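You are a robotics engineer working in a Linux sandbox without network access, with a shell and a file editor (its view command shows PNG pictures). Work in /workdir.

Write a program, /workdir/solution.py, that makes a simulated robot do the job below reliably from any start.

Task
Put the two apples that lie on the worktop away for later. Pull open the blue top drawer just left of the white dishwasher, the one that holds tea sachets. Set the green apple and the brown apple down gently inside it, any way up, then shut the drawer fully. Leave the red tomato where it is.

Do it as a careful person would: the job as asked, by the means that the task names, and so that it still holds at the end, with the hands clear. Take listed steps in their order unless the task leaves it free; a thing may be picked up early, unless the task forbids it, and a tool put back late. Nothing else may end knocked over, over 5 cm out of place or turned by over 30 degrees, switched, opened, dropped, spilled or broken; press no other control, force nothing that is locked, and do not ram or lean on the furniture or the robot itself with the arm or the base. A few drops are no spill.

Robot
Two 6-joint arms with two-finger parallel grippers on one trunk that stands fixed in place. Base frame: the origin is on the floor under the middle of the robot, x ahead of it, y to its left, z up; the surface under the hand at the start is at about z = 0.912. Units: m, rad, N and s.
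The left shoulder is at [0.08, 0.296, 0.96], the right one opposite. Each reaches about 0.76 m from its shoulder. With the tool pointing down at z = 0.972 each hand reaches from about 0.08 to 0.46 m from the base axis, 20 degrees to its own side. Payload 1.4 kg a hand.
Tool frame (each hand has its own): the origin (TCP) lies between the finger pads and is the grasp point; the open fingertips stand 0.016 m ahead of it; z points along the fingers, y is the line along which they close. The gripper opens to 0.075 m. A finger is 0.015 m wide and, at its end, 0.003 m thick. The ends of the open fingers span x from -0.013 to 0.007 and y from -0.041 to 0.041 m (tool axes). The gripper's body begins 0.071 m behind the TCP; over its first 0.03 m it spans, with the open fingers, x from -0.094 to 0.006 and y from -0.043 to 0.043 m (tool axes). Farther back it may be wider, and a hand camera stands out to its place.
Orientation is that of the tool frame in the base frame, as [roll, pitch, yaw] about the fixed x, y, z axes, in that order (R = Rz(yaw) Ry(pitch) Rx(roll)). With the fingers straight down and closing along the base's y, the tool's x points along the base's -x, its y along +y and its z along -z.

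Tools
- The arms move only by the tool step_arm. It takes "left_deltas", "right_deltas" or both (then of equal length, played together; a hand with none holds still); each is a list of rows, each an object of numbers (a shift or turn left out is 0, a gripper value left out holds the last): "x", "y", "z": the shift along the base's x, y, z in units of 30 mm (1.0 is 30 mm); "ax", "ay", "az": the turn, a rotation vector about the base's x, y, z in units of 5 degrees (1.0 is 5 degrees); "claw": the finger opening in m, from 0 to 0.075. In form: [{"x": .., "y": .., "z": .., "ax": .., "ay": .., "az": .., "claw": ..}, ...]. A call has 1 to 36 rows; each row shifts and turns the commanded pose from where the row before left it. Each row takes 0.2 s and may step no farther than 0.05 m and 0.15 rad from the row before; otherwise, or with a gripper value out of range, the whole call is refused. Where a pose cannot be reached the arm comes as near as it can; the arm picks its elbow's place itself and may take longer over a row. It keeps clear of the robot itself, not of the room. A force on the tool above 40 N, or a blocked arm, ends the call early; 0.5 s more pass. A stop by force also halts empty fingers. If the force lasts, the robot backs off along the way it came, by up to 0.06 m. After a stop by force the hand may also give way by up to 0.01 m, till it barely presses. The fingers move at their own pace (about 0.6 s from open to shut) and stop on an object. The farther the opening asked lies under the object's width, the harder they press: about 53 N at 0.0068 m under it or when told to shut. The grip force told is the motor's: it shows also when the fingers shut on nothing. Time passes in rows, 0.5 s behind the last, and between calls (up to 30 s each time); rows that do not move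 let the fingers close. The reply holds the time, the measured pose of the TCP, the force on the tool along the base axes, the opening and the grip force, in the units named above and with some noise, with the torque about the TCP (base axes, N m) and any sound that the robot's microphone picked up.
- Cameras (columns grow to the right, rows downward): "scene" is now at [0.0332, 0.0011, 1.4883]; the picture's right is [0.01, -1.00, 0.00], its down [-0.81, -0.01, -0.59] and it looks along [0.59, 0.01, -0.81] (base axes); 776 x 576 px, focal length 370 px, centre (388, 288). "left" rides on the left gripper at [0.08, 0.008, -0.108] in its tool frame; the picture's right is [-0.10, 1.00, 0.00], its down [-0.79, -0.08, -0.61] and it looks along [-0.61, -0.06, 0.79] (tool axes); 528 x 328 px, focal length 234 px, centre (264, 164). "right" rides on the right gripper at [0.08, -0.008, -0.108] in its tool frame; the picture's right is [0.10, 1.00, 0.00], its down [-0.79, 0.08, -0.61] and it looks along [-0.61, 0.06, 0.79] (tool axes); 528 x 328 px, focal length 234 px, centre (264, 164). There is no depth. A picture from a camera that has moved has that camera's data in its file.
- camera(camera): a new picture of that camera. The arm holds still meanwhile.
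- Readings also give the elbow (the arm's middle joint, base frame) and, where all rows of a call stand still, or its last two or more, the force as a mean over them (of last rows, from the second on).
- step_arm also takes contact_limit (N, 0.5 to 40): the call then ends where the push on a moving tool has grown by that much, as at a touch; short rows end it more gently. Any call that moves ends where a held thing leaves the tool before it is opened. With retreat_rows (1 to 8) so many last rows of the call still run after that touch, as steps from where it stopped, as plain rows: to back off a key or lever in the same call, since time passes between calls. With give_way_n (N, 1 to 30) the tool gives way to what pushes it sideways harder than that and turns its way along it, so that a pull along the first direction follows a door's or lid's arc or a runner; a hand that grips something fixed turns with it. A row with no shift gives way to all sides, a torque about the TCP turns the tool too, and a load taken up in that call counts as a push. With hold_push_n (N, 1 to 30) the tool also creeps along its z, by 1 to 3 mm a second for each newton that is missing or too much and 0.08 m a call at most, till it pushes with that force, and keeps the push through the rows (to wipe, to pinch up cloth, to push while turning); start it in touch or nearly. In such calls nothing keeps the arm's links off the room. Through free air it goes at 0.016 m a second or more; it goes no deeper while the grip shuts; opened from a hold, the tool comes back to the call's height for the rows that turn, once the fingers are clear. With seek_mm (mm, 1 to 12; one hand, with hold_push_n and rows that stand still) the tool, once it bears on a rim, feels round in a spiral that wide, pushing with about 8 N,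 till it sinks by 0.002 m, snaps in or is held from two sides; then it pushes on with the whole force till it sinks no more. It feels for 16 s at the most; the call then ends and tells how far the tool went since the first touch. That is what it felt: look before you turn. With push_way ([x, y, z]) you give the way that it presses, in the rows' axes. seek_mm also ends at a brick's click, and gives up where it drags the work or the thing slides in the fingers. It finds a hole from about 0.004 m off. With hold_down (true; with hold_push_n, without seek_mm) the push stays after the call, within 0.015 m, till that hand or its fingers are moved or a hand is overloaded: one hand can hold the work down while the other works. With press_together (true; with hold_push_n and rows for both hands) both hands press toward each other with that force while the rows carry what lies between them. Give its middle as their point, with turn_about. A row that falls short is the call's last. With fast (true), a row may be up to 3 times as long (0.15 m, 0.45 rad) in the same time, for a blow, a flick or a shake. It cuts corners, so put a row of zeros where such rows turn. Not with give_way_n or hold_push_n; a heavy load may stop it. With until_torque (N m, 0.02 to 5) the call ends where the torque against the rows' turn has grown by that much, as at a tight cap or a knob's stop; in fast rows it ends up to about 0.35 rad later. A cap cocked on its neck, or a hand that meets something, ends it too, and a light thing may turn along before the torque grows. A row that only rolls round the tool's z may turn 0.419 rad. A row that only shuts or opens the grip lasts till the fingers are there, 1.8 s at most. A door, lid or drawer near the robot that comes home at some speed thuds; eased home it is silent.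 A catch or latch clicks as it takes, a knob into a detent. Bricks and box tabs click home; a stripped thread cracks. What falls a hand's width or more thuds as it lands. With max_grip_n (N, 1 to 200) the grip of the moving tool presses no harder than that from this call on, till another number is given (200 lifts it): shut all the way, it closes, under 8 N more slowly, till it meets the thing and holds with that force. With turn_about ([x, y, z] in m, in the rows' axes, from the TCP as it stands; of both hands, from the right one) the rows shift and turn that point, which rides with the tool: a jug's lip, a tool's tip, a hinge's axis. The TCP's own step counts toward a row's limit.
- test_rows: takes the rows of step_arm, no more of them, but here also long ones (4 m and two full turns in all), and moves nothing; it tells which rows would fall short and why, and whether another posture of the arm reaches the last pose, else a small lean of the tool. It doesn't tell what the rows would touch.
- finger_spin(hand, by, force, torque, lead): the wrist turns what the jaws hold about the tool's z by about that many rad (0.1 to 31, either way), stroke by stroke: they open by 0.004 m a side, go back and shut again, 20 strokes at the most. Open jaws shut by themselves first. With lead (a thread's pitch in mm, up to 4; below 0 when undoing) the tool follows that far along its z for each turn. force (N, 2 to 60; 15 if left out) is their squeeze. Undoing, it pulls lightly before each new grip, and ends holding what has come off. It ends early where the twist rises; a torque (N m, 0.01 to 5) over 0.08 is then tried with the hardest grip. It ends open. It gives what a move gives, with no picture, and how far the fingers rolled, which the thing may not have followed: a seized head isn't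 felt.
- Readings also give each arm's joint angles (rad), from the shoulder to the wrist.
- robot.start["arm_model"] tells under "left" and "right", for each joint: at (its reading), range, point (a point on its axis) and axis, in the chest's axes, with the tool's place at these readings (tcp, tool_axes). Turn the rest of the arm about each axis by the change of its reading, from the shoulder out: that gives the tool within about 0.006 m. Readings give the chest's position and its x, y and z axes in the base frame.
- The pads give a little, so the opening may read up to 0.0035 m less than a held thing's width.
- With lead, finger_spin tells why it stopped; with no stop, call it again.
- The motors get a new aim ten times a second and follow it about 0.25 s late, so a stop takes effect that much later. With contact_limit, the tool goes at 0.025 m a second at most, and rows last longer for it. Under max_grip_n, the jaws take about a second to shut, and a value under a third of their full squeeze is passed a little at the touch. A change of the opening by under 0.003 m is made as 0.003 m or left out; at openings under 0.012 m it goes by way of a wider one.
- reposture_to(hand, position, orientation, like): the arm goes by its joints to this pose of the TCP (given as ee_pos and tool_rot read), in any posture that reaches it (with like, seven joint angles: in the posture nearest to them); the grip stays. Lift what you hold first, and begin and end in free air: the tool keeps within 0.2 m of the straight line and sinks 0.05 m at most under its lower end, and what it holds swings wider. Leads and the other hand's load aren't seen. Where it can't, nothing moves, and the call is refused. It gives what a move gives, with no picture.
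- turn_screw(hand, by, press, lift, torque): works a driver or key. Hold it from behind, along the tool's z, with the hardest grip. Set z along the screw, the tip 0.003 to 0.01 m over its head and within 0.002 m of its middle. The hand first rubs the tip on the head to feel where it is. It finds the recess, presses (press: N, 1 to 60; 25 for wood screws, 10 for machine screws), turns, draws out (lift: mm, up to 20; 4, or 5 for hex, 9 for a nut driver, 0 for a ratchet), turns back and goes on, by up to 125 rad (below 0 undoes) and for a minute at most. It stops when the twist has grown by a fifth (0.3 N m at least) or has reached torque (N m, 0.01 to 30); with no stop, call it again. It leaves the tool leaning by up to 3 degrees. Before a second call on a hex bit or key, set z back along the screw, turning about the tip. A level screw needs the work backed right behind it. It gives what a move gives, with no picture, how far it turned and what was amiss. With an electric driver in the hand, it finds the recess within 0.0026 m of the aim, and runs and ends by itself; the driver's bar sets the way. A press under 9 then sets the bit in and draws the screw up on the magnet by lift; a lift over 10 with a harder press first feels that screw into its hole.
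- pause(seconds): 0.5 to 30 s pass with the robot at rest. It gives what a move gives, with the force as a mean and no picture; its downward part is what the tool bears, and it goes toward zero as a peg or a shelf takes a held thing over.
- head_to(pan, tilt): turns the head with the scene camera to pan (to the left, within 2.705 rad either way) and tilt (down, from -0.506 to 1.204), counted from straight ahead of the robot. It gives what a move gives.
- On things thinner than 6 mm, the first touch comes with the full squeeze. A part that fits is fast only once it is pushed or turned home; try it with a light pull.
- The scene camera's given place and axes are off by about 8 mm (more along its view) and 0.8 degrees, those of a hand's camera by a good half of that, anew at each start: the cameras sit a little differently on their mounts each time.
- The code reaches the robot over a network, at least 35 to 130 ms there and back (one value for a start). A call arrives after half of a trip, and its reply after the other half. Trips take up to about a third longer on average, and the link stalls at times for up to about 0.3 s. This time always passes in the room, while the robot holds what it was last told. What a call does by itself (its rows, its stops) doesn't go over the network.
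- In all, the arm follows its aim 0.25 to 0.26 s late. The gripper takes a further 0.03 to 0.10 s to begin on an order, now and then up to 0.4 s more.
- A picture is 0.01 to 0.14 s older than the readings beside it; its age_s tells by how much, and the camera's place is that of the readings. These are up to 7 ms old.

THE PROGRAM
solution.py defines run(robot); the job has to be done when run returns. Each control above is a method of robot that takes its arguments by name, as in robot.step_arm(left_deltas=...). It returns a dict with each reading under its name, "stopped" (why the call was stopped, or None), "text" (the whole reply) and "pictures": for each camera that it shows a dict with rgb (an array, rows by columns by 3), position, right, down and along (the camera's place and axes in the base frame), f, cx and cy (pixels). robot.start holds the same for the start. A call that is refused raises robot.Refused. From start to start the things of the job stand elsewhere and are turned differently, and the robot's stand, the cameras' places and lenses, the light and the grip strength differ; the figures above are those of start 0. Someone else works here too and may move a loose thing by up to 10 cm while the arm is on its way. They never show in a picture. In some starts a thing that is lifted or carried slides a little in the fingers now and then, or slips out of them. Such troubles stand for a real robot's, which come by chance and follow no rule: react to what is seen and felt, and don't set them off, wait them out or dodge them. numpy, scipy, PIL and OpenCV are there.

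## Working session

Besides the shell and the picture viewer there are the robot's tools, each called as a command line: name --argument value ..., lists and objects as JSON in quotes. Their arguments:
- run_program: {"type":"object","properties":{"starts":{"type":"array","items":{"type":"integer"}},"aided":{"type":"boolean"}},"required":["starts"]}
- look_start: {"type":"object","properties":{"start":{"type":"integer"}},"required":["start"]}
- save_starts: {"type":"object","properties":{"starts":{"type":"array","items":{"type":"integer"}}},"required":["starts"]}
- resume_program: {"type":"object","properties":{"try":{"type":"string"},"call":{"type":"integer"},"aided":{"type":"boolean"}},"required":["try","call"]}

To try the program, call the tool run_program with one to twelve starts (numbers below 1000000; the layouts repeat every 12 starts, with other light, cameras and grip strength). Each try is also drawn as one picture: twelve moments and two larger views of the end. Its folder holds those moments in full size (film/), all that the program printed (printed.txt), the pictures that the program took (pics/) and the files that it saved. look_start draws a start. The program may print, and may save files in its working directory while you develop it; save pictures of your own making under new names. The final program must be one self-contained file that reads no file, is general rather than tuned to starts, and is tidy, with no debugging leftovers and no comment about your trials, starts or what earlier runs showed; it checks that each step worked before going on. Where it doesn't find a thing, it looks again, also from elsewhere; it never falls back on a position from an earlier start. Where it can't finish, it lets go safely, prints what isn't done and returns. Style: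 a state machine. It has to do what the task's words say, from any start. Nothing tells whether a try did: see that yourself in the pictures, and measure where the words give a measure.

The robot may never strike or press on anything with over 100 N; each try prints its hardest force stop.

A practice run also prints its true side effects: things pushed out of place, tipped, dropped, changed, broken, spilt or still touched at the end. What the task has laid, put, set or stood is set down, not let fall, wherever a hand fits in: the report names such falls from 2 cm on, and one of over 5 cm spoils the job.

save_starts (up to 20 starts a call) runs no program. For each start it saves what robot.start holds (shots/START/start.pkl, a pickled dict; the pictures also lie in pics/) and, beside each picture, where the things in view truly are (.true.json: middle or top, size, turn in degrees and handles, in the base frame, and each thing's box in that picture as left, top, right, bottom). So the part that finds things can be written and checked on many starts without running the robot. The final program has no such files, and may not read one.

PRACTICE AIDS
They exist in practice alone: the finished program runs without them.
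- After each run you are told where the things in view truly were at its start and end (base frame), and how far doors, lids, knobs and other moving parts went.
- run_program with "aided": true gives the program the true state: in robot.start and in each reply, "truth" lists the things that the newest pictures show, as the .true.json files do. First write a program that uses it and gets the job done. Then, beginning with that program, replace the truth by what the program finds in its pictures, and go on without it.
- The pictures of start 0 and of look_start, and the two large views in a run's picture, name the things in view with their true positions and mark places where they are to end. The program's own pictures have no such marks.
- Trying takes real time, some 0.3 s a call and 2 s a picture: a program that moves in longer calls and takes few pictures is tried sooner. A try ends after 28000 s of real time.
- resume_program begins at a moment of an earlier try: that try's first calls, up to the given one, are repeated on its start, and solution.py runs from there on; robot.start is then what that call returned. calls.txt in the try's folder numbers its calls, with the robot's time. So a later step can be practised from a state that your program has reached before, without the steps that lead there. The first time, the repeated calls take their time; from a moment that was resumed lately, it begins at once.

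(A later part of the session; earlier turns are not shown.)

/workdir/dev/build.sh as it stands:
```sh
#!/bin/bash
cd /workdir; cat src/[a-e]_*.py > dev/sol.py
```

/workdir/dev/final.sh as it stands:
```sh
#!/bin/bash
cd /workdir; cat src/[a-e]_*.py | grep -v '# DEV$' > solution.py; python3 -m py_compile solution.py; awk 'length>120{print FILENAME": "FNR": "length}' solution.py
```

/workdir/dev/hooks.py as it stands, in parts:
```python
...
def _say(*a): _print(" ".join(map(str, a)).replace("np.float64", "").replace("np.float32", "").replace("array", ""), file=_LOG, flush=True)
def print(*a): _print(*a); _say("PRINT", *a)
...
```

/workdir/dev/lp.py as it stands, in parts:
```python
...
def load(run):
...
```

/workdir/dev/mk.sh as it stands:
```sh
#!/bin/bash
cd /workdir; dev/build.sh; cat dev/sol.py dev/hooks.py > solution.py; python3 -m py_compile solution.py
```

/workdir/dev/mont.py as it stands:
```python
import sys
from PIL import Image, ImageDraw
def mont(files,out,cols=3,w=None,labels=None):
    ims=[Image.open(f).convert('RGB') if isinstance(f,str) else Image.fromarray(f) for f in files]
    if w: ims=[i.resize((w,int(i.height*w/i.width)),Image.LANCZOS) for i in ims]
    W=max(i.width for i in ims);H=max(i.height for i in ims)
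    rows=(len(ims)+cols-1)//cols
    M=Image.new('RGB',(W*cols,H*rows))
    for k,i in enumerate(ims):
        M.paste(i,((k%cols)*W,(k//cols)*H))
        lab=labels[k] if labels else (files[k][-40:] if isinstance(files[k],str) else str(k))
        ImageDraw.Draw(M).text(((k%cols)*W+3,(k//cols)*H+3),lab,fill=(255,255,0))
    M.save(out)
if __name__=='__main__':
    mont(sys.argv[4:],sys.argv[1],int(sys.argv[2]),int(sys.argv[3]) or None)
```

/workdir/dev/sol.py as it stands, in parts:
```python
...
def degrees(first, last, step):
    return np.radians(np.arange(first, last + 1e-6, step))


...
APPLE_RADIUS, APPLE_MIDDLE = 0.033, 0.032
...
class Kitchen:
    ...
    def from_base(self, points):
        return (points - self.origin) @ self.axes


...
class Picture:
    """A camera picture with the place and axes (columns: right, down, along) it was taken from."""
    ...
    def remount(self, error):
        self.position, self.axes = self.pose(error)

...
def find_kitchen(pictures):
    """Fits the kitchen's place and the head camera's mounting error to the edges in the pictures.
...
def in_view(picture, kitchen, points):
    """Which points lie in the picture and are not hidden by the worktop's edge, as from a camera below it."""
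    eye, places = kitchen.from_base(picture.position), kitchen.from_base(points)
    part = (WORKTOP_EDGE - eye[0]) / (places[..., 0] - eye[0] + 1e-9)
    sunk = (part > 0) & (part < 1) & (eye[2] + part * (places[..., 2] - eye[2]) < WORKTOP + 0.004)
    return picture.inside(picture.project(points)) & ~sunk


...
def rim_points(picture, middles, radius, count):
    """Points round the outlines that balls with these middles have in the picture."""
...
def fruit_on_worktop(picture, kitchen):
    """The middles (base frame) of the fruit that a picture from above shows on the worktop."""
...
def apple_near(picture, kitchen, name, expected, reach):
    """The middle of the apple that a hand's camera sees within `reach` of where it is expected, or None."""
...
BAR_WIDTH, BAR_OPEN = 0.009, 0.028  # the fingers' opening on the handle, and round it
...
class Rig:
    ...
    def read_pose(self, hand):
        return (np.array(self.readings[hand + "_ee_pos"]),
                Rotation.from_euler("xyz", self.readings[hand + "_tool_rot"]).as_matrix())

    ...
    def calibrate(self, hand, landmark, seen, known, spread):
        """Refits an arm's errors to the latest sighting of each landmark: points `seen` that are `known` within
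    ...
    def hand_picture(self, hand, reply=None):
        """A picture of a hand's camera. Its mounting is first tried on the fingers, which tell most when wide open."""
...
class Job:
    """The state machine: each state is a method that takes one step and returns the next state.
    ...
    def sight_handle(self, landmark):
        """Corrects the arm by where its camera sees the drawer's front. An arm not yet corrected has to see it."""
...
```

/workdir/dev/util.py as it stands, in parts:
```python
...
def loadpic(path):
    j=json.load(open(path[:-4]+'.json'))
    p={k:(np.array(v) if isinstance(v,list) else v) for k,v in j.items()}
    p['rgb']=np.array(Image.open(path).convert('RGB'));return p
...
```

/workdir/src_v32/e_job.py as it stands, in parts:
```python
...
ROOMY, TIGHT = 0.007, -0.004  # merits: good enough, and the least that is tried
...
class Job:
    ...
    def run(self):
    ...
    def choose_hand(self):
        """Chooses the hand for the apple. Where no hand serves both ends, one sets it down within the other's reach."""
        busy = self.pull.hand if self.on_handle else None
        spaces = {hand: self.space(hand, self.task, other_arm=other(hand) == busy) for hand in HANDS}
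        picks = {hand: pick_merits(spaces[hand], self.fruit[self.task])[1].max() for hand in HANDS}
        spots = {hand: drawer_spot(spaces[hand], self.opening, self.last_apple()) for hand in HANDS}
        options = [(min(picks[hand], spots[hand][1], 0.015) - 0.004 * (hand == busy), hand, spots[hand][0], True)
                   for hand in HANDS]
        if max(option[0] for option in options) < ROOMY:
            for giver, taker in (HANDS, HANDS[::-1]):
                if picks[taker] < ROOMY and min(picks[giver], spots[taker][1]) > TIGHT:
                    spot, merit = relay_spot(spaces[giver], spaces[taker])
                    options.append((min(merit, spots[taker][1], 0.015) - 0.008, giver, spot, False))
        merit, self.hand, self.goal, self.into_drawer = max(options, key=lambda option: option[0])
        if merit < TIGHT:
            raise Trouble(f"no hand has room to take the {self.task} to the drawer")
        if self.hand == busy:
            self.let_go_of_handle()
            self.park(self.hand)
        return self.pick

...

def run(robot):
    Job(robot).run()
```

run_program --starts '[480004]' --aided true

```text
start 480004: the program ran to its end; ended at 179 s after 127 calls; force stops 0; side effects: none; picture: runs/039_start480004/film.png
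truly, at the start (base frame, m): toaster drawer middle [0.811, -0.109, 0.771], slid to 0.0 (shut 0.0, open 0.34); greening apple middle [0.421, -0.318, 0.94], turned 143.0 degrees; russet apple middle [0.297, -0.461, 0.94], turned 59.0 degrees; dishwasher start button middle [0.229, -0.413, 0.806], slid to -0.0 (shut 0.0, open 0.002); dishwasher cancel button middle [0.275, -0.367, 0.806], slid to -0.0 (shut 0.0, open 0.002); plum tomato middle [0.473, -0.583, 0.932], turned -134.0 degrees; dishwasher quick button middle [0.332, -0.31, 0.806], slid to -0.0 (shut 0.0, open 0.002); dishwasher normal button middle [0.36, -0.282, 0.806], slid to -0.0 (shut 0.0, open 0.002); dishwasher heavy button middle [0.388, -0.254, 0.806], slid to -0.0 (shut 0.0, open 0.002)
truly, at the end (base frame, m): toaster drawer middle [0.811, -0.109, 0.771], slid to 0.0 (shut 0.0, open 0.34); plum tomato middle [0.473, -0.583, 0.932], turned -134.0 degrees; dishwasher heavy button middle [0.388, -0.254, 0.806], slid to -0.0 (shut 0.0, open 0.002); dishwasher start button middle [0.229, -0.413, 0.806], slid to -0.0 (shut 0.0, open 0.002); dishwasher cancel button middle [0.275, -0.367, 0.806], slid to -0.0 (shut 0.0, open 0.002); dishwasher normal button middle [0.36, -0.282, 0.806], slid to -0.0 (shut 0.0, open 0.002)
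truly, parts that move: toaster drawer slides from 0 (shut) to 340 (open) mm: 0 at the start, 0 to 279.4 on the way, 0 at the end; dishwasher start button slides from 0 (shut) to 2 (open) mm: -0 at the start, -0 to -0 on the way, -0 at the end; dishwasher cancel button slides from 0 (shut) to 2 (open) mm: -0 at the start, -0 to -0 on the way, -0 at the end; dishwasher quick button slides from 0 (shut) to 2 (open) mm: -0 at the start, -0 to -0 on the way, -0 at the end; dishwasher normal button slides from 0 (shut) to 2 (open) mm: -0 at the start, -0 to -0 on the way, -0 at the end; dishwasher heavy button slides from 0 (shut) to 2 (open) mm: -0 at the start, -0 to -0 on the way, -0 at the end; disposer switch turns from -24 (shut) to 24 (open) degrees: -24 at the start, -24 to -24 on the way, -24 at the end; small pull-out board slides from 0 (shut) to 300 (open) mm: 0 at the start, 0 to 0 on the way, 0 at the end
done: both apples are in the shut drawer
```

```bash
cd /workdir && dev/final.sh && cmp solution.py dev/final_v32.py && echo restored; grep -nE "apple_near|calibrate|drawer_spot|relay_spot|camera (left|right)|find_kitchen|hand_mounting" runs/039_start480004/log.txt | sed -E 's/ +/ /g' | cut -c1-210 | head -60; cat runs/038_start480004/pics/065_left.json
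```

```text
restored
1: hand_mounting (([-3.2026, -1.9905, -3.9325]), (0.9833333333333333)) 0.3s
2: hand_mounting (([0.0738, 0.2253, 4.4284]), (0.9833333333333333)) 0.3s
6: find_kitchen (([0.6608, 0.0392, 0. ]), (-44.89367538828812), (0.9727891156462585)) 2.4s
20:14 sight_handle<find_handle camera left [('toaste', [0.211, 0.001, 0.771]), ('greeni', [0.082, -0.422, 0.94]), ('russet', [0.095, -0.611, 0.94])]
21: hand_mounting (([-4.073 , -1.9556, 0.0855]), (0.8833333333333333)) 0.2s
23: calibrate left [ 1. 15. -13.] -> [2. 3. 0.] [-0.5 1.3 -0.2 -2. 0.3 3.6] [-2. -0. -2.] 0.005
31:19 sight_handle<find_handle camera left [('toaste', [0.211, 0.001, 0.771]), ('greeni', [0.082, -0.422, 0.94]), ('russet', [0.095, -0.611, 0.94])]
32: hand_mounting (([-3.7489, -2.1432, 1.7878]), (0.9333333333333333)) 0.2s
34: calibrate left [ 1. -4. 2.] -> [ 1. -2. 1.] [-0.4 1.3 -0.2 -1.8 0.5 3.4] [-2. -0. -2.] 0.005
63: drawer_spot ('left', ([-0.033, 0.02 , 0.783]), (0.019)) 1.4s
64: drawer_spot ('right', ([-0.053, -0.04 , 0.783]), (0.012)) 1.6s
71:47 sight_apple<pick camera right [('toaste', [-0.068, 0.002, 0.771]), ('greeni', [0.082, -0.422, 0.94]), ('russet', [0.095, -0.611, 0.94])]
72: hand_mounting (([-0.5009, 0.7572, 2.4542]), (0.7833333333333333)) 0.3s
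73: apple_near (([ 0.0926, -0.4233, 0.9356]), ([0.0042, 0.0015, 0.1052]), ([0.87, 0.91, 0.99, 0.95, 0.01, 0.84])) 0.2s
74: calibrate right [ 8. -1. -8.] -> [ 5. 2. -1.] [ 0. 1. -0.4 -1.8 -0.2 -1.5] [-1. 0. -1.] [0.004, 0.004, 0.0025]
76:49 sight_apple<pick camera right [('toaste', [-0.068, 0.002, 0.771]), ('greeni', [0.082, -0.422, 0.94]), ('russet', [0.095, -0.611, 0.94])]
77: hand_mounting (([-0.3091, 0.4341, 2.6668]), (0.9833333333333333)) 0.2s
78: apple_near (([ 0.089 , -0.4215, 0.9423]), ([-0.0019, -0.0005, 0.0452]), ([0.83, 0.75, 1. , 0.92, 0. , 0.78])) 0.2s
79: calibrate right [ 4. 0. -2.] -> [ 4. 1. -1.] [ 0.1 1. -0.4 -2.3 -0.4 -1.3] [-1. 1. -1.] [0.004, 0.004, 0.0025]
81:51 sight_apple<pick camera right [('toaste', [-0.068, 0.002, 0.771]), ('greeni', [0.082, -0.422, 0.94]), ('russet', [0.095, -0.611, 0.94])]
82: hand_mounting (([-0.0232, -0.0899, 3.928 ]), (0.95)) 0.2s
83: apple_near (([ 0.0872, -0.4216, 0.9429]), ([-0.0025, -0.0008, 0.0183]), ([0.88, 0.81, 1. , 1. , 0. , 0.84])) 0.2s
84: calibrate right [ 3. 0. -1.] -> [ 3. 0. -1.] [ 0. 1. -0.3 -2.3 -0.6 -0.9] [-1. 0. -1.] [0.004, 0.004, 0.0025]
89:56 sight_held_apple<carry camera right [('toaste', [-0.068, 0.002, 0.771]), ('greeni', [0.076, -0.42, 0.974]), ('russet', [0.095, -0.611, 0.94])]
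90: hand_mounting (([-0.1054, 1.0424, 1.4034]), (0.5666666666666667)) 0.3s
91: apple_near (([ 0.0778, -0.4186, 0.977 ]), ([-0.0039, 0.0001, -0.0037]), ([0.82, 0.91, 1. , 0.99, 0.05, 0.74])) 0.2s
98:60 sight_held_apple<set_down camera right [('toaste', [-0.068, 0.002, 0.771]), ('greeni', [-0.064, -0.077, 0.932]), ('russet', [0.095, -0.611, 0.94])]
99: hand_mounting (([-0.2506, 0.5551, 4.6502]), (0.5833333333333334)) 0.2s
100: apple_near (([-0.0709, -0.0727, 0.9381]), ([-0.0029, 0.0006, -0.0044]), ([0.78, 0.94, 0.92, 0.95, 0.25, 0.81])) 0.2s
122: drawer_spot ('left', ([-0.113, 0.06 , 0.783]), (0.017)) 1.4s
123: drawer_spot ('right', ([-0.133, -0.04 , 0.783]), (0.01)) 1.4s
130:81 sight_apple<pick camera right [('toaste', [-0.068, 0.002, 0.771]), ('greeni', [-0.049, -0.034, 0.779]), ('russet', [0.095, -0.611, 0.94])]
131: hand_mounting (([-0.5767, -0.1723, 2.7265]), (0.8333333333333334)) 0.2s
132: apple_near (([ 0.1052, -0.6183, 0.9428]), ([-0.0001, -0.0001, 0.101 ]), ([0.71, 0.89, 0.79, 0.78, 0.07, 0.7 ])) 0.2s
133: calibrate right [ 9. -2. -1.] -> [ 5. -3. -1.] [-0. 1. -0.4 -1.4 -1.1 -3.1] [-1. 2. -0.] [0.004, 0.004, 0.0025]
135:83 sight_apple<pick camera right [('toaste', [-0.068, 0.002, 0.771]), ('greeni', [-0.049, -0.034, 0.779]), ('russet', [0.095, -0.611, 0.94])]
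136: hand_mounting (([-0.124 , -0.1805, 3.2837]), (0.75)) 0.2s
137: apple_near (([ 0.0983, -0.6187, 0.9424]), ([-0.0034, 0.0013, 0.0439]), ([0.74, 0.91, 1. , 0.79, 0.05, 0.69])) 0.2s
138: calibrate right [ 2. -2. -2.] -> [ 3. -3. -1.] [ 0. 1. -0.3 -1.5 -1.4 -2.4] [-1. 1. -0.] [0.004, 0.004, 0.0025]
140:85 sight_apple<pick camera right [('toaste', [-0.068, 0.002, 0.771]), ('greeni', [-0.049, -0.034, 0.779]), ('russet', [0.095, -0.611, 0.94])]
141: hand_mounting (([-0.2222, -0.7722, 4.1636]), (0.8333333333333334)) 0.3s
142: apple_near (([ 0.0975, -0.6178, 0.943 ]), ([-0.0033, -0.0002, 0.0179]), ([0.77, 0.93, 1. , 0.79, 0.05, 0.73])) 0.2s
143: calibrate right [ 2. -2. -1.] -> [ 2. -2. -1.] [ 0. 1. -0.3 -1.7 -1.3 -1.9] [-1. 1. -1.] [0.004, 0.004, 0.0025]
148:90 sight_held_apple<carry camera right [('toaste', [-0.068, 0.002, 0.771]), ('greeni', [-0.049, -0.034, 0.779]), ('russet', [0.088, -0.61, 0.971])]
149: hand_mounting (([-0.605 , 0.5457, 1.1218]), (0.6166666666666667)) 0.3s
150: apple_near (([ 0.0919, -0.6141, 0.9736]), ([-0.0059, 0.0009, -0.0011]), ([0.86, 0.77, 1. , 0.93, 0.03, 0.83])) 0.2s
158:95 sight_held_apple<set_down camera right [('toaste', [-0.068, 0.002, 0.771]), ('greeni', [-0.049, -0.034, 0.779]), ('russet', [-0.134, -0.082, 0.939])]
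159: hand_mounting (([-1.3955, 1.2702, 3.7059]), (0.45)) 0.3s
160: apple_near (([-0.1386, -0.0721, 0.9435]), ([-0.0042, 0.0018, -0.0022]), ([0.75, 0.8 , 0.91, 1. , 0.3 , 0.77])) 0.2s
{"position": [0.361, -0.2047, 0.8898], "right": [0.8614, 0.5073, 0.0269], "down": [-0.2468, 0.3716, 0.895], "along": [0.4439, -0.7775, 0.4453], "f": 233.7, "cx": 264.0, "cy": 164.0, "age_s": 0.046}
```

```bash
cd /workdir && cat dev/util.py | head -50; echo ------; cat dev/av2.py | head -60; echo -----; grep -n "class Picture" -A62 src/b_vision.py; grep -n "def evolve" -A22 src/*.py | cut -d- -f3- 
```

```text
import numpy as np, json, pickle, cv2
from PIL import Image, ImageDraw
from mont import mont
np.set_printoptions(precision=4,suppress=True,linewidth=170)
def loadpic(path):
    j=json.load(open(path[:-4]+'.json'))
    p={k:(np.array(v) if isinstance(v,list) else v) for k,v in j.items()}
    p['rgb']=np.array(Image.open(path).convert('RGB'));return p
def proj(p,X):
    d=X-p['position'];z=d@p['along']
    return np.stack([p['cx']+p['f']*(d@p['right'])/z,p['cy']+p['f']*(d@p['down'])/z],-1),z
def truth(s):
    t=json.load(open(f'/workdir/shots/{s}/pics/000_scene.true.json'))
    return {x['name']:x for x in t['things']}
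def room(s):
    d=truth(s%12)['toaster drawer'];a=-np.array(d['axis']);a/=np.linalg.norm(a)
    R=np.array([a,np.cross([0,0,1],a),[0,0,1]]).T
    o=np.array(d['handles'][0]);o[2]=0
    return o,R
def rect(p,oR,axis,val,ra,rb,res,gamma=1,grid=0.05):
    """axis: fixed coordinate (0 d,1 l,2 z). picture x: ra, picture y: rb (from first to second)"""
    o,R=oR
    a=np.linspace(ra[0],ra[1],int(abs(ra[1]-ra[0])/res)+1);b=np.linspace(rb[0],rb[1],int(abs(rb[1]-rb[0])/res)+1)
    A,B=np.meshgrid(a,b);C=0*A+val
    P=np.stack({0:(C,A,B),1:(A,C,B),2:(B,A,C)}[axis],-1)@R.T+o
    uv,z=proj(p,P);uv[z<0]=-9
    im=cv2.remap(p['rgb'],(uv[...,0]-.5).astype('f'),(uv[...,1]-.5).astype('f'),cv2.INTER_CUBIC)
    im=Image.fromarray((255*(im/255.)**gamma).astype('u1'));d=ImageDraw.Draw(im)
    if grid:
      for v in np.arange(np.ceil(min(ra)/grid),max(ra)/grid)*grid:
        x=abs(v-ra[0])/res;d.text((x-10,12),f'{v:.2f}',fill='yellow')
        for w in np.arange(np.ceil(min(rb)/grid),max(rb)/grid)*grid:
            y=abs(w-rb[0])/res;d.line([x-2,y,x+2,y],fill='magenta');d.line([x,y-2,x,y+2],fill='magenta')
      for w in np.arange(np.ceil(min(rb)/grid),max(rb)/grid)*grid: d.text((0,abs(w-rb[0])/res-5),f'{w:.2f}',fill='yellow')
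    return np.array(im)
------
from lp import *
P=pickle.load(open(f'../runs/{sys.argv[1]}/pics.pkl','rb'));ims=[]
for e in P:
    if e['camera']=='scene' or 'apple' not in e['tag'] or (len(sys.argv)>2 and str(e['n']) not in sys.argv[2:]): continue
    im=(255*(np.asarray(e['shot']['rgb'])/255)**0.8).astype('u1').copy();cv2.putText(im,str(e['n'])+e['camera'],(5,20),0,0.7,(255,0,255),2)
    ims.append(im)
mont(ims,'m1.png',4,400)
print([t for n,t in P[30]['truth'].items() if 'apple' in n])
-----
5:class Picture:
6-    """A camera picture with the place and axes (columns: right, down, along) it was taken from."""
7-
8-    def __init__(self, shot):
9-        self.rgb = cv2.GaussianBlur(np.asarray(shot["rgb"], np.float32), (0, 0), 0.8)
10-        self.position = np.array(shot["position"], float)
11-        self.axes = Rotation.from_matrix(np.array([shot["right"], shot["down"], shot["along"]]).T).as_matrix()
12-        self.focal, self.centre = shot["f"], np.array([shot["cx"], shot["cy"]]) - 0.5
13-        self.size = np.array(self.rgb.shape[1::-1])
14-        self.screen = (np.zeros((0, 3)), np.zeros(0))
15-
16-    def pose(self, error=None):
17-        """The camera's place and axes, with a mounting error (shift and turn in its own axes) allowed for."""
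18-        if error is None:
19-            return self.position, self.axes
20-        return self.position + self.axes @ error[:3], self.axes @ turn(error[3:6])
21-
22-    def remount(self, error):
23-        self.position, self.axes = self.pose(error)
24-
25-    def project(self, points, error=None):
26-        position, axes = self.pose(error)
27-        local = (points - position) @ axes
28-        return self.centre + self.focal * local[..., :2] / np.maximum(local[..., 2:], 1e-3)
29-
30-    def ray(self, pixels):
31-        flat = (pixels - self.centre) / self.focal
32-        return unit(np.concatenate([flat, np.ones(flat.shape[:-1] + (1,))], -1) @ self.axes.T)
33-
34-    def inside(self, pixels, border=2):
35-        return ((pixels >= border) & (pixels < self.size - 1 - border)).all(-1)
36-
37-    def shows(self, points):
38-        """Which points lie in the picture and are not hidden by the robot's arms."""
39-        middles, radii = self.screen
40-        return self.inside(self.project(points)) & ~screened(self.position, points, middles, radii + 0.008)
41-
42-    def warmth(self):
43-        """About -0.5 on blue paint, 0.1 on grey and white, 0.5 on wood."""
44-        red, blue = self.rgb[..., 0], self.rgb[..., 2]
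45-        return (red - blue) / (red + blue + 12)
46-
47-    def brightness(self):
48-        return np.log(self.rgb.mean(-1) + 8)
49-
50-    def colours(self):
51-        return np.log(self.rgb + 8)
52-
53-
54-def screened(eye, points, middles, radii):
55-    """Which points the spheres hide from the eye."""
56-    ways, far = unit(points - eye), norm(points - eye, axis=-1, keepdims=True)
57-    along = ways @ (middles - eye).T
58-    across = ((middles - eye) ** 2).sum(-1) - along ** 2
59-    return ((across < radii ** 2) & (along > 0) & (along < far)).any(-1)
60-
61-
62-def sample(image, pixels):
63-    if image.ndim == 3:
64-        return np.stack([sample(image[..., k], pixels) for k in range(image.shape[2])], -1)
65-    return map_coordinates(image, [pixels[..., 1], pixels[..., 0]], order=1, mode="nearest")
66-
67-
src/b_vision.py:98:def evolve(fit, size, blurs, count):
    """Searches `size` values, each about 1 at most as a rule, for the best `fit(tries, blur)` as the blur wanes.

    Gives the values and their fit."""
    random = np.random.default_rng(0)
    tries = 1.2 * random.standard_normal((8 * count, size))
    for blur in blurs:
        fits = fit(tries, blur)
        order = (0.003 * (tries ** 2).sum(-1) - fits).argsort()[:int(blur * count / 37)]
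        best = tries[order]
        parents = best[random.integers(len(best), size=(3, count))]
        tries = parents[0] + 0.5 * (parents[1] - parents[2]) + 0.02 * blur * random.standard_normal((count, size))
    return best.mean(0), fits[order].mean()


# ------------------------------------------------------------------------------- finding the kitchen

# Patches of even colour (from, to, kind), for the rough search.
PATCHES = (
    ((0.024, -0.75, WORKTOP), (0.024, 0.3, WORKTOP), "wood"),
    ((0.016, -0.75, 0.895), (0.016, 0.3, 0.895), "wood"),
    ((0.07, -0.75, WORKTOP), (0.07, 0.2, WORKTOP), "pale"),
    ((0.53, -0.75, WORKTOP), (0.2, 0.0, WORKTOP), "pale"),
```

```bash
cd /workdir && python3 - <<'E'
p='src/e_job.py';s=open(p).read()
old="        merit, self.hand, self.goal, self.into_drawer = max(options, key=lambda option: option[0])\n"
new="        _say('    options', [(round(o[0], 3), o[1], o[3]) for o in options], picks)  # DEV\n        options = _force(self, options)  # DEV\n"+old
assert s.count(old)==1
open(p,'w').write(s.replace(old,new))
p='dev/hooks.py';s=open(p).read()
s=s.replace("def run(robot):","_FORCE = True\ndef _force(job, options):\n    return [o for o in options if o[1] == 'left' and o[0] > TIGHT and job.task == 'green apple' and _FORCE and job.tries[job.task] < 4] or options\ndef run(robot):")
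open(p,'w').write(s)
E
dev/final.sh; cmp solution.py dev/final_v32.py && echo final-unaffected; dev/mk.sh
```

```text
final-unaffected
```

run_program --starts '[480004,264026]' --aided true

```text
start 480004: the program ran to its end; ended at 196 s after 149 calls; force stops 0; side effects: none; picture: runs/040_start480004/film.png
truly, at the start (base frame, m): toaster drawer middle [0.811, -0.109, 0.771], slid to 0.0 (shut 0.0, open 0.34); greening apple middle [0.421, -0.318, 0.94], turned 143.0 degrees; russet apple middle [0.297, -0.461, 0.94], turned 59.0 degrees; dishwasher start button middle [0.229, -0.413, 0.806], slid to -0.0 (shut 0.0, open 0.002); dishwasher cancel button middle [0.275, -0.367, 0.806], slid to -0.0 (shut 0.0, open 0.002); plum tomato middle [0.473, -0.583, 0.932], turned -134.0 degrees; dishwasher quick button middle [0.332, -0.31, 0.806], slid to -0.0 (shut 0.0, open 0.002); dishwasher normal button middle [0.36, -0.282, 0.806], slid to -0.0 (shut 0.0, open 0.002); dishwasher heavy button middle [0.388, -0.254, 0.806], slid to -0.0 (shut 0.0, open 0.002)
truly, at the end (base frame, m): toaster drawer middle [0.811, -0.109, 0.771], slid to -0.0 (shut 0.0, open 0.34); greening apple middle [0.869, -0.136, 0.782], turned -162.0 degrees; plum tomato middle [0.473, -0.583, 0.932], turned -134.0 degrees; dishwasher start button middle [0.229, -0.413, 0.806], slid to -0.0 (shut 0.0, open 0.002); dishwasher heavy button middle [0.388, -0.254, 0.806], slid to -0.0 (shut 0.0, open 0.002); dishwasher cancel button middle [0.275, -0.367, 0.806], slid to -0.0 (shut 0.0, open 0.002)
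truly, parts that move: toaster drawer slides from 0 (shut) to 340 (open) mm: 0 at the start, 0 to 277.7 on the way, -0 at the end; dishwasher start button slides from 0 (shut) to 2 (open) mm: -0 at the start, -0 to -0 on the way, -0 at the end; dishwasher cancel button slides from 0 (shut) to 2 (open) mm: -0 at the start, -0 to -0 on the way, -0 at the end; dishwasher quick button slides from 0 (shut) to 2 (open) mm: -0 at the start, -0 to -0 on the way, -0 at the end; dishwasher normal button slides from 0 (shut) to 2 (open) mm: -0 at the start, -0 to -0 on the way, -0 at the end; dishwasher heavy button slides from 0 (shut) to 2 (open) mm: -0 at the start, -0 to -0 on the way, -0 at the end; disposer switch turns from -24 (shut) to 24 (open) degrees: -24 at the start, -24 to -24 on the way, -24 at the end; small pull-out board slides from 0 (shut) to 300 (open) mm: 0 at the start, 0 to 0 on the way, 0 at the end
done: both apples are in the shut drawer

start 264026: the program ran to its end; ended at 224 s after 177 calls; force stops 0; side effects: none; picture: runs/040_start264026/film.png
truly, at the start (base frame, m): toaster drawer middle [0.882, -0.109, 0.771], slid to 0.0 (shut 0.0, open 0.34); greening apple middle [0.622, -0.177, 0.94], turned 105.0 degrees; russet apple middle [0.573, -0.319, 0.94], turned 90.0 degrees; dishwasher cancel button middle [0.346, -0.367, 0.806], slid to -0.0 (shut 0.0, open 0.002); dishwasher quick button middle [0.402, -0.31, 0.806], slid to -0.0 (shut 0.0, open 0.002); dishwasher start button middle [0.3, -0.413, 0.806], slid to -0.0 (shut 0.0, open 0.002); dishwasher normal button middle [0.431, -0.282, 0.806], slid to -0.0 (shut 0.0, open 0.002); dishwasher heavy button middle [0.459, -0.254, 0.806], slid to -0.0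 (shut 0.0, open 0.002); dishwasher door middle [0.425, -0.326, 0.508], turned to 0.0 degrees (shut 0.0, open 88.0); plum tomato middle [0.677, -0.45, 0.932], turned -134.0 degrees; pull-out pantry middle [0.591, 0.597, 0.806], slid to 0.0 (shut 0.0, open 0.5)
truly, at the end (base frame, m): toaster drawer middle [0.882, -0.109, 0.771], slid to 0.0005 (shut 0.0, open 0.34); greening apple middle [0.92, -0.056, 0.781], turned 156.0 degrees; russet apple middle [0.819, -0.103, 0.781], turned 160.0 degrees; dishwasher heavy button middle [0.459, -0.254, 0.806], slid to -0.0 (shut 0.0, open 0.002); dishwasher normal button middle [0.431, -0.282, 0.806], slid to -0.0 (shut 0.0, open 0.002); dishwasher start button middle [0.3, -0.413, 0.806], slid to -0.0 (shut 0.0, open 0.002); dishwasher quick button middle [0.402, -0.31, 0.806], slid to -0.0 (shut 0.0, open 0.002); dishwasher cancel button middle [0.346, -0.367, 0.806], slid to -0.0 (shut 0.0, open 0.002); plum tomato middle [0.677, -0.45, 0.932], turned -134.0 degrees
truly, parts that move: toaster drawer slides from 0 (shut) to 340 (open) mm: 0 at the start, 0 to 275.4 on the way, 0.5 at the end; dishwasher cancel button slides from 0 (shut) to 2 (open) mm: -0 at the start, -0 to -0 on the way, -0 at the end; dishwasher quick button slides from 0 (shut) to 2 (open) mm: -0 at the start, -0 to -0 on the way, -0 at the end; dishwasher start button slides from 0 (shut) to 2 (open) mm: -0 at the start, -0 to -0 on the way, -0 at the end; dishwasher normal button slides from 0 (shut) to 2 (open) mm: -0 at the start, -0 to -0 on the way, -0 at the end; dishwasher heavy button slides from 0 (shut) to 2 (open) mm: -0 at the start, -0 to -0 on the way, -0 at the end; dishwasher door turns from 0 (shut) to 88 (open) degrees: 0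 at the start, 0 to 0 on the way, 0 at the end; pull-out pantry slides from 0 (shut) to 500 (open) mm: 0 at the start, 0 to 0 on the way, 0 at the end
done: both apples are in the shut drawer
```

```bash
cd /workdir && dev/final.sh && cmp solution.py dev/final_v32.py && echo restored; for s in 480004 264026; do echo == $s; grep -E "apple_near|options|PRINT|calibrate" runs/040_start$s/log.txt | sed -E 's/ +/ /g; s/[()]//g' | cut -c1-150 | head -44; done
```

```text
restored
== 480004
 calibrate left [ 2. 15. -13.] -> [ 3. 2. -0.] [-0.5 1.3 -0.1 -2. -0. 3.8] [-2. 0. -1.] 0.005
 calibrate left [ 1. -1. 2.] -> [ 1. -0. 1.] [-0.5 1.3 -0.1 -1.9 0.1 4.1] [-3. 0. -1.] 0.005
 options [0.011, 'left', True, 0.01, 'right', True] {'left': 0.02197510190308094, 'right': 0.04}
 apple_near [ 0.0933, -0.4347, 0.9458], [ 0.0055, -0.0103, 0.0958], [0.9 , 0.91, 1. , 0.81, 0. , 0.75] 0.1s
 calibrate left [ 10. -13. 2.] -> [ 9. -12. 1.] [-0.5 1.2 0.1 -1.8 -0. 4.2] [-3. 1. -1.] [0.004, 0.004, 0.0025]
 apple_near [ 0.092 , -0.4318, 0.949 ], [-0.0064, 0.0013, 0.0408], [0.84, 1. , 0.61, 0.61, 0.14, 0.58] 0.1s
 calibrate left [ 9. -10. 5.] -> [ 8. -10. 4.] [-0.5 1.3 0.1 -1.7 0. 3.9] [-3. 1. -1.] [0.004, 0.004, 0.0025]
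 apple_near [ 0.0879, -0.4305, 0.947 ], [-0.0039, 0.002 , 0.0167], [0.84, 0.93, 0.45, 0.46, 0.09, 0.47] 0.1s
 calibrate left [ 4. -9. 3.] -> [ 5. -9. 3.] [-0.4 1.3 0.1 -1.9 -0.1 4.1] [-2. 1. -1.] [0.004, 0.004, 0.0025]
 apple_near [ 0.0731, -0.4255, 0.9755], [ 0.0006, 0.0013, -0.0067], [0.81, 0.89, 0.99, 0.94, 0.2 , 0.82] 0.1s
 apple_near [-0.0711, 0.016 , 0.9419], [ 0.002 , 0.0003, -0.0079], [0.92, 0.98, 0.99, 1. , 0. , 0.91] 0.1s
 options [-inf, 'left', True, 0.014, 'right', True] {'left': -inf, 'right': 0.04}
 apple_near [ 0.1034, -0.6166, 0.9349], [0.0054, 0.0007, 0.1058], [0.7 , 0.89, 0.79, 0.76, 0.07, 0.7 ] 0.1s
 calibrate right [ 6. -1. -9.] -> [ 5. -3. -2.] [-0.1 1.1 -0.3 -0.9 -1.3 -2.2] [-0. 1. -0.] [0.004, 0.004, 0.0025]
 apple_near [ 0.0989, -0.6182, 0.9419], [-0.0019, -0.0005, 0.0428], [0.74, 0.89, 0.99, 0.79, 0.07, 0.69] 0.1s
 calibrate right [ 2. -2. -2.] -> [ 3. -2. -2.] [-0. 1.1 -0.3 -1.1 -1.4 -1.4] [-0. 1. -0.] [0.004, 0.004, 0.0025]
 apple_near [ 0.0986, -0.6171, 0.9425], [-0.0036, 0.0007, 0.0188], [0.76, 0.93, 0.99, 0.79, 0.07, 0.73] 0.1s
 calibrate right [ 1. -1. -2.] -> [ 2. -1. -1.] [-0. 1.1 -0.3 -1.3 -1.2 -1. ] [-0. 1. -1.] [0.004, 0.004, 0.0025]
 apple_near [ 0.0938, -0.6115, 0.9745], [-0.0046, 0.0009, -0.0028], [0.84, 0.83, 1. , 0.96, 0.05, 0.79] 0.1s
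 apple_near [-0.1396, -0.0758, 0.9398], [-0.0024, 0.0011, -0.0058], [0.75, 0.8 , 0.92, 0.99, 0.31, 0.77] 0.1s
PRINT done: both apples are in the shut drawer
== 264026
 calibrate left [13. -1. -0.] -> [4. 1. 0.] [-0. 1.4 0. -0.3 1. -3.4] [-2. 1. -2.] 0.005
 calibrate left [ 4. 1. -0.] -> [ 2. 1. -0.] [ 0. 1.5 0. -0.5 1.1 -3.2] [-3. 2. -2.] 0.005
 options [0.002, 'left', True, -0.001, 'right', True, 0.003, 'right', False] {'left': 0.005911390031301155, 'right': 0.04}
 apple_near [ 0.0804, -0.2309, 0.9478], [0.0023, 0.003 , 0.0893], [0.84, 0.76, 1. , 0.83, 0.11, 0.73] 0.1s
 calibrate left [2. 2. 4.] -> [2. 2. 2.] [-0.1 1.5 0.1 -0.2 1.1 -3.1] [-4. 2. -2.] [0.004, 0.004, 0.0025]
 apple_near [ 0.0781, -0.2294, 0.9467], [-0.0082, 0.0023, 0.041 ], [0.79, 0.96, 0.82, 0.66, 0.06, 0.55] 0.1s
 calibrate left [0. 3. 3.] -> [1. 3. 3.] [-0.1 1.6 0. -0.4 1.3 -3.2] [-3. 2. -2.] [0.004, 0.004, 0.0025]
 apple_near [ 0.082 , -0.2281, 0.9472], [-0.0065, 0.0009, 0.0225], [0.75, 0.73, 0.6 , 0.56, 0.06, 0.45] 0.1s
 calibrate left [4. 5. 3.] -> [3. 4. 3.] [-0.1 1.6 0. -0.4 1.2 -3.1] [-3. 2. -2.] [0.004, 0.004, 0.0025]
 apple_near [ 0.0686, -0.2293, 0.9758], [-0.0007, 0.001 , -0.0046], [0.72, 0.78, 1. , 0.72, 0.07, 0.68] 0.1s
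 apple_near [-0.1189, 0.0252, 0.9383], [ 0.005 , 0.0007, -0.0086], [0.93, 0.98, 1. , 1. , 0. , 0.92] 0.1s
 options [-inf, 'left', True, -0.0, 'right', True, 0.003, 'right', False] {'left': -inf, 'right': 0.04}
 apple_near [ 0.145 , -0.3626, 0.9382], [0.0037, 0.0075, 0.1015], [0.88, 0.92, 0.91, 0.95, 0. , 0.88] 0.1s
 calibrate right [-0. 6. -6.] -> [ 1. 4. -1.] [-0.2 1. -0.4 -0.3 -0.8 -0.1] [-1. -0. -1.] [0.004, 0.004, 0.0025]
 apple_near [ 0.1459, -0.3647, 0.9426], [-0.0039, 0.0013, 0.0427], [0.89, 0.93, 0.98, 0.96, 0. , 0.88] 0.1s
 calibrate right [ 0. 4. -1.] -> [ 1. 4. -1.] [-0.2 1. -0.4 -0.7 -0.5 0.2] [-1. -1. -1.] [0.004, 0.004, 0.0025]
 apple_near [ 0.1455, -0.3646, 0.9435], [-0.0065, -0.0005, 0.0191], [0.91, 0.98, 1. , 1. , 0. , 0.9 ] 0.1s
 calibrate right [ 0. 4. -0.] -> [ 0. 4. -0.] [-0.2 1. -0.3 -0.9 -0.3 0.3] [-1. -1. -1.] [0.004, 0.004, 0.0025]
 apple_near [ 0.1412, -0.3695, 0.9802], [-0.0008, -0.0007, -0.0068], [0.83, 0.96, 0.99, 0.86, 0. , 0.8 ] 0.1s
 apple_near [ 0.0537, -0.3064, 0.9778], [-0.0001, 0.0002, -0.0072], [0.87, 0.96, 1. , 0.86, 0. , 0.87] 0.2s
 options [0.011, 'left', True, -0.0, 'right', True] {'left': 0.026772569864988327, 'right': 0.04}
 apple_near [ 0.0645, -0.3022, 0.9446], [ 0.004 , -0.0009, 0.0968], [0.84, 0.76, 0.93, 0.93, 0.36, 0.79] 0.2s
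 calibrate left [10. 3. 1.] -> [7. 2. 1.] [-0.2 1.5 0.1 -0.3 0.7 -3.1] [-4. 3. -2.] [0.004, 0.004, 0.0025]
 apple_near [ 0.0607, -0.3043, 0.9463], [-0.0061, 0.0009, 0.0433], [0.79, 0.81, 0.88, 0.85, 0.4 , 0.65] 0.2s
 calibrate left [6. 1. 2.] -> [6. 1. 2.] [-0.2 1.5 0.1 -0.3 0.9 -3. ] [-4. 3. -2.] [0.004, 0.004, 0.0025]
 apple_near [ 0.0592, -0.3046, 0.9467], [-0.0046, -0.0002, 0.0183], [0.81, 0.77, 0.84, 0.95, 0.46, 0.65] 0.2s
 calibrate left [4. 1. 3.] -> [5. 1. 2.] [-0.2 1.6 0.1 -0.3 1. -3. ] [-4. 3. -2.] [0.004, 0.004, 0.0025]
 apple_near [ 0.0455, -0.3053, 0.9697], [ 0.0007, -0.0006, -0.0067], [0.81, 0.84, 0.99, 0.84, 0.07, 0.8 ] 0.2s
 apple_near [-0.1215, -0.0762, 0.9461], [ 0.0034, -0.0009, -0.0082], [0.81, 0.92, 0.84, 0.99, 0.23, 0.88] 0.2s
PRINT done: both apples are in the shut drawer
```

save_starts --starts '[480004]'

```text
shots/480004: start.pkl, pics/000_scene.true.json, pics/000_right.true.json, pics/000_left.true.json
```

```bash
cd /workdir && cmp solution.py dev/final_v32.py && echo final-in-place; dev/build.sh; cat > dev/rp.py <<'E'
import sys,pickle,json,numpy as np
sys.path.insert(0,'/workdir/dev')
import sol as S
from sol import *
from util import loadpic
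np.set_printoptions(precision=4,suppress=True,linewidth=200)
D='/workdir/runs/038_start480004/pics/'
start=pickle.load(open('/workdir/shots/480004/start.pkl','rb'))
class R:
    def camera(s,camera): return {'pictures':{camera:s.shot}}
r=R();r.start=start
job=Job(r);rig=job.rig
t0,a0=rig.read_pose('left');p0=Picture(start['pictures']['left']);cp,ca=(p0.position-t0)@a0,a0.T@p0.axes
def at(n,w):
    r.shot=loadpic(D+n+'_left.png');p=Picture(r.shot);a=p.axes@ca.T
    rig.readings={**start,'left_ee_pos':p.position-a@cp,'left_tool_rot':Rotation.from_matrix(a).as_euler('xyz'),'left_width':w}
k,err,share=find_kitchen([Picture(loadpic(D+n+'_scene.png')) for n in ('002','004','006')]);job.kitchen=k
def head(n):
    p=Picture(loadpic(D+n+'_scene.png'));p.remount(err);return p
class P: hand='left'
job.pull=P
for n,l in (('017','handle from afar'),('023','handle')): at(n,BAR_OPEN);job.sight_handle(l)
print(np.degrees(rig.arms['left'].errors[:6]))
seqs=[('047','058','061','065'),('070','076','078','083'),('088','094','097','100'),('106','112','114','116'),('121','127','129','131'),('136','141','143','145'),('150','155','158','160'),('165','170','172','175')]
cases=[]
for i,(sc,*hs) in enumerate(seqs):
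    known=middle=fruit_on_worktop(head(sc),k)['green apple']
    for j,n in enumerate(hs):
        at(n,0.075);pic=rig.hand_picture('left');reach=0.03 if j==0 else 0.02
        seen=apple_near(pic,k,'green apple',middle,reach);cases.append((pic,k,middle,reach))
        rim=rim_points(pic,middle,APPLE_RADIUS,72)
        print(n,'exp',k.from_base(middle),'seen',None if seen is None else k.from_base(seen),apple_near.score,'shown',in_view(pic,k,rim).mean().round(2),'eye',k.from_base(pic.position))
        if seen is None: break
        middle=rig.calibrate('left',('g',i),seen,known,[0.004,0.004,0.0025])
pickle.dump(cases,open('/workdir/dev/cases.pkl','wb'))
E
python3 dev/rp.py
```

```text
final-in-place
[-0.3739  1.3251 -0.1549 -1.7594  0.7786  3.104 ]
058 exp [ 0.0854 -0.4246  0.9439] seen [ 0.0966 -0.4316  0.9455] [0.9  0.86 0.99 0.84 0.01 0.8 ] shown 0.72 eye [-0.1116 -0.3705  0.9043]
061 exp [ 0.0941 -0.4315  0.9447] seen [ 0.0919 -0.43    0.9478] [0.85 1.   0.54 0.54 0.12 0.51] shown 0.49 eye [-0.0647 -0.3876  0.8836]
065 exp [ 0.0923 -0.4301  0.9467] seen None [0.84 0.   0.44 0.46 0.1  0.44] shown 0.4 eye [-0.0456 -0.3915  0.8818]
076 exp [ 0.085  -0.4223  0.9439] seen [ 0.0953 -0.4316  0.9433] [0.9  0.88 1.   0.85 0.02 0.82] shown 0.72 eye [-0.1134 -0.3698  0.9039]
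078 exp [ 0.0937 -0.431   0.9434] seen [ 0.0927 -0.43    0.9487] [0.86 0.89 0.54 0.54 0.12 0.52] shown 0.44 eye [-0.0664 -0.3869  0.8797]
083 exp [ 0.0928 -0.43    0.9472] seen None [0.83 0.   0.44 0.46 0.09 0.42] shown 0.39 eye [-0.0455 -0.3915  0.8809]
094 exp [ 0.0848 -0.422   0.9439] seen [ 0.0932 -0.4312  0.9424] [0.91 0.93 0.99 0.81 0.   0.77] shown 0.69 eye [-0.1153 -0.3674  0.8994]
097 exp [ 0.092  -0.4304  0.9428] seen [ 0.0898 -0.4286  0.9458] [0.86 1.   0.62 0.54 0.12 0.54] shown 0.47 eye [-0.0661 -0.3865  0.8836]
100 exp [ 0.0899 -0.4286  0.945 ] seen None [0.84 0.   0.45 0.46 0.09 0.41] shown 0.39 eye [-0.0473 -0.3902  0.8798]
112 exp [ 0.0856 -0.4247  0.9439] seen [ 0.0941 -0.431   0.9427] [0.9  0.87 0.99 0.85 0.03 0.82] shown 0.71 eye [-0.1123 -0.3685  0.9027]
114 exp [ 0.0926 -0.4306  0.9429] seen [ 0.0895 -0.4281  0.9464] [0.86 0.95 0.6  0.54 0.12 0.54] shown 0.46 eye [-0.067  -0.385   0.8824]
116 exp [ 0.0898 -0.4282  0.9457] seen None [0.83 0.   0.45 0.46 0.11 0.43] shown 0.39 eye [-0.0468 -0.3899  0.8802]
127 exp [ 0.0856 -0.4247  0.9439] seen [ 0.0905 -0.4292  0.9404] [0.87 0.76 1.   0.79 0.05 0.72] shown 0.71 eye [-0.1144 -0.3675  0.9019]
129 exp [ 0.0898 -0.4289  0.9411] seen [ 0.0883 -0.4276  0.9452] [0.86 0.95 0.58 0.54 0.12 0.54] shown 0.46 eye [-0.0696 -0.3833  0.8814]
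131 exp [ 0.0885 -0.4276  0.9445] seen None [0.82 0.   0.43 0.46 0.09 0.39] shown 0.39 eye [-0.0484 -0.389   0.8794]
141 exp [ 0.0851 -0.4224  0.9439] seen [ 0.0899 -0.4295  0.9402] [0.87 0.83 1.   0.82 0.05 0.73] shown 0.72 eye [-0.1122 -0.3678  0.9029]
143 exp [ 0.0894 -0.429   0.9408] seen [ 0.0889 -0.4273  0.9459] [0.85 0.94 0.54 0.54 0.12 0.53] shown 0.44 eye [-0.0722 -0.3825  0.8783]
145 exp [ 0.0888 -0.4273  0.9452] seen None [0.84 0.   0.45 0.46 0.12 0.44] shown 0.42 eye [-0.0482 -0.3892  0.8807]
155 exp [ 0.0851 -0.4223  0.9438] seen [ 0.0911 -0.4296  0.9414] [0.88 0.87 0.99 0.88 0.07 0.83] shown 0.71 eye [-0.1127 -0.3661  0.9029]
158 exp [ 0.0905 -0.4291  0.9417] seen [ 0.089  -0.4267  0.9463] [0.86 1.   0.56 0.54 0.12 0.53] shown 0.44 eye [-0.0693 -0.3833  0.8793]
160 exp [ 0.089  -0.4268  0.9457] seen None [0.82 0.   0.45 0.46 0.12 0.43] shown 0.42 eye [-0.0497 -0.3882  0.8802]
170 exp [ 0.0854 -0.4246  0.9439] seen [ 0.0894 -0.4287  0.9407] [0.86 0.87 1.   0.82 0.07 0.73] shown 0.71 eye [-0.1113 -0.3666  0.9028]
172 exp [ 0.0889 -0.4285  0.9411] seen [ 0.0885 -0.4263  0.9464] [0.85 1.   0.54 0.54 0.12 0.52] shown 0.44 eye [-0.0703 -0.382   0.8779]
175 exp [ 0.0885 -0.4265  0.9458] seen [ 0.0839 -0.4243  0.9443] [0.83 0.87 0.46 0.46 0.09 0.45] shown 0.43 eye [-0.0491 -0.3865  0.8819]
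```

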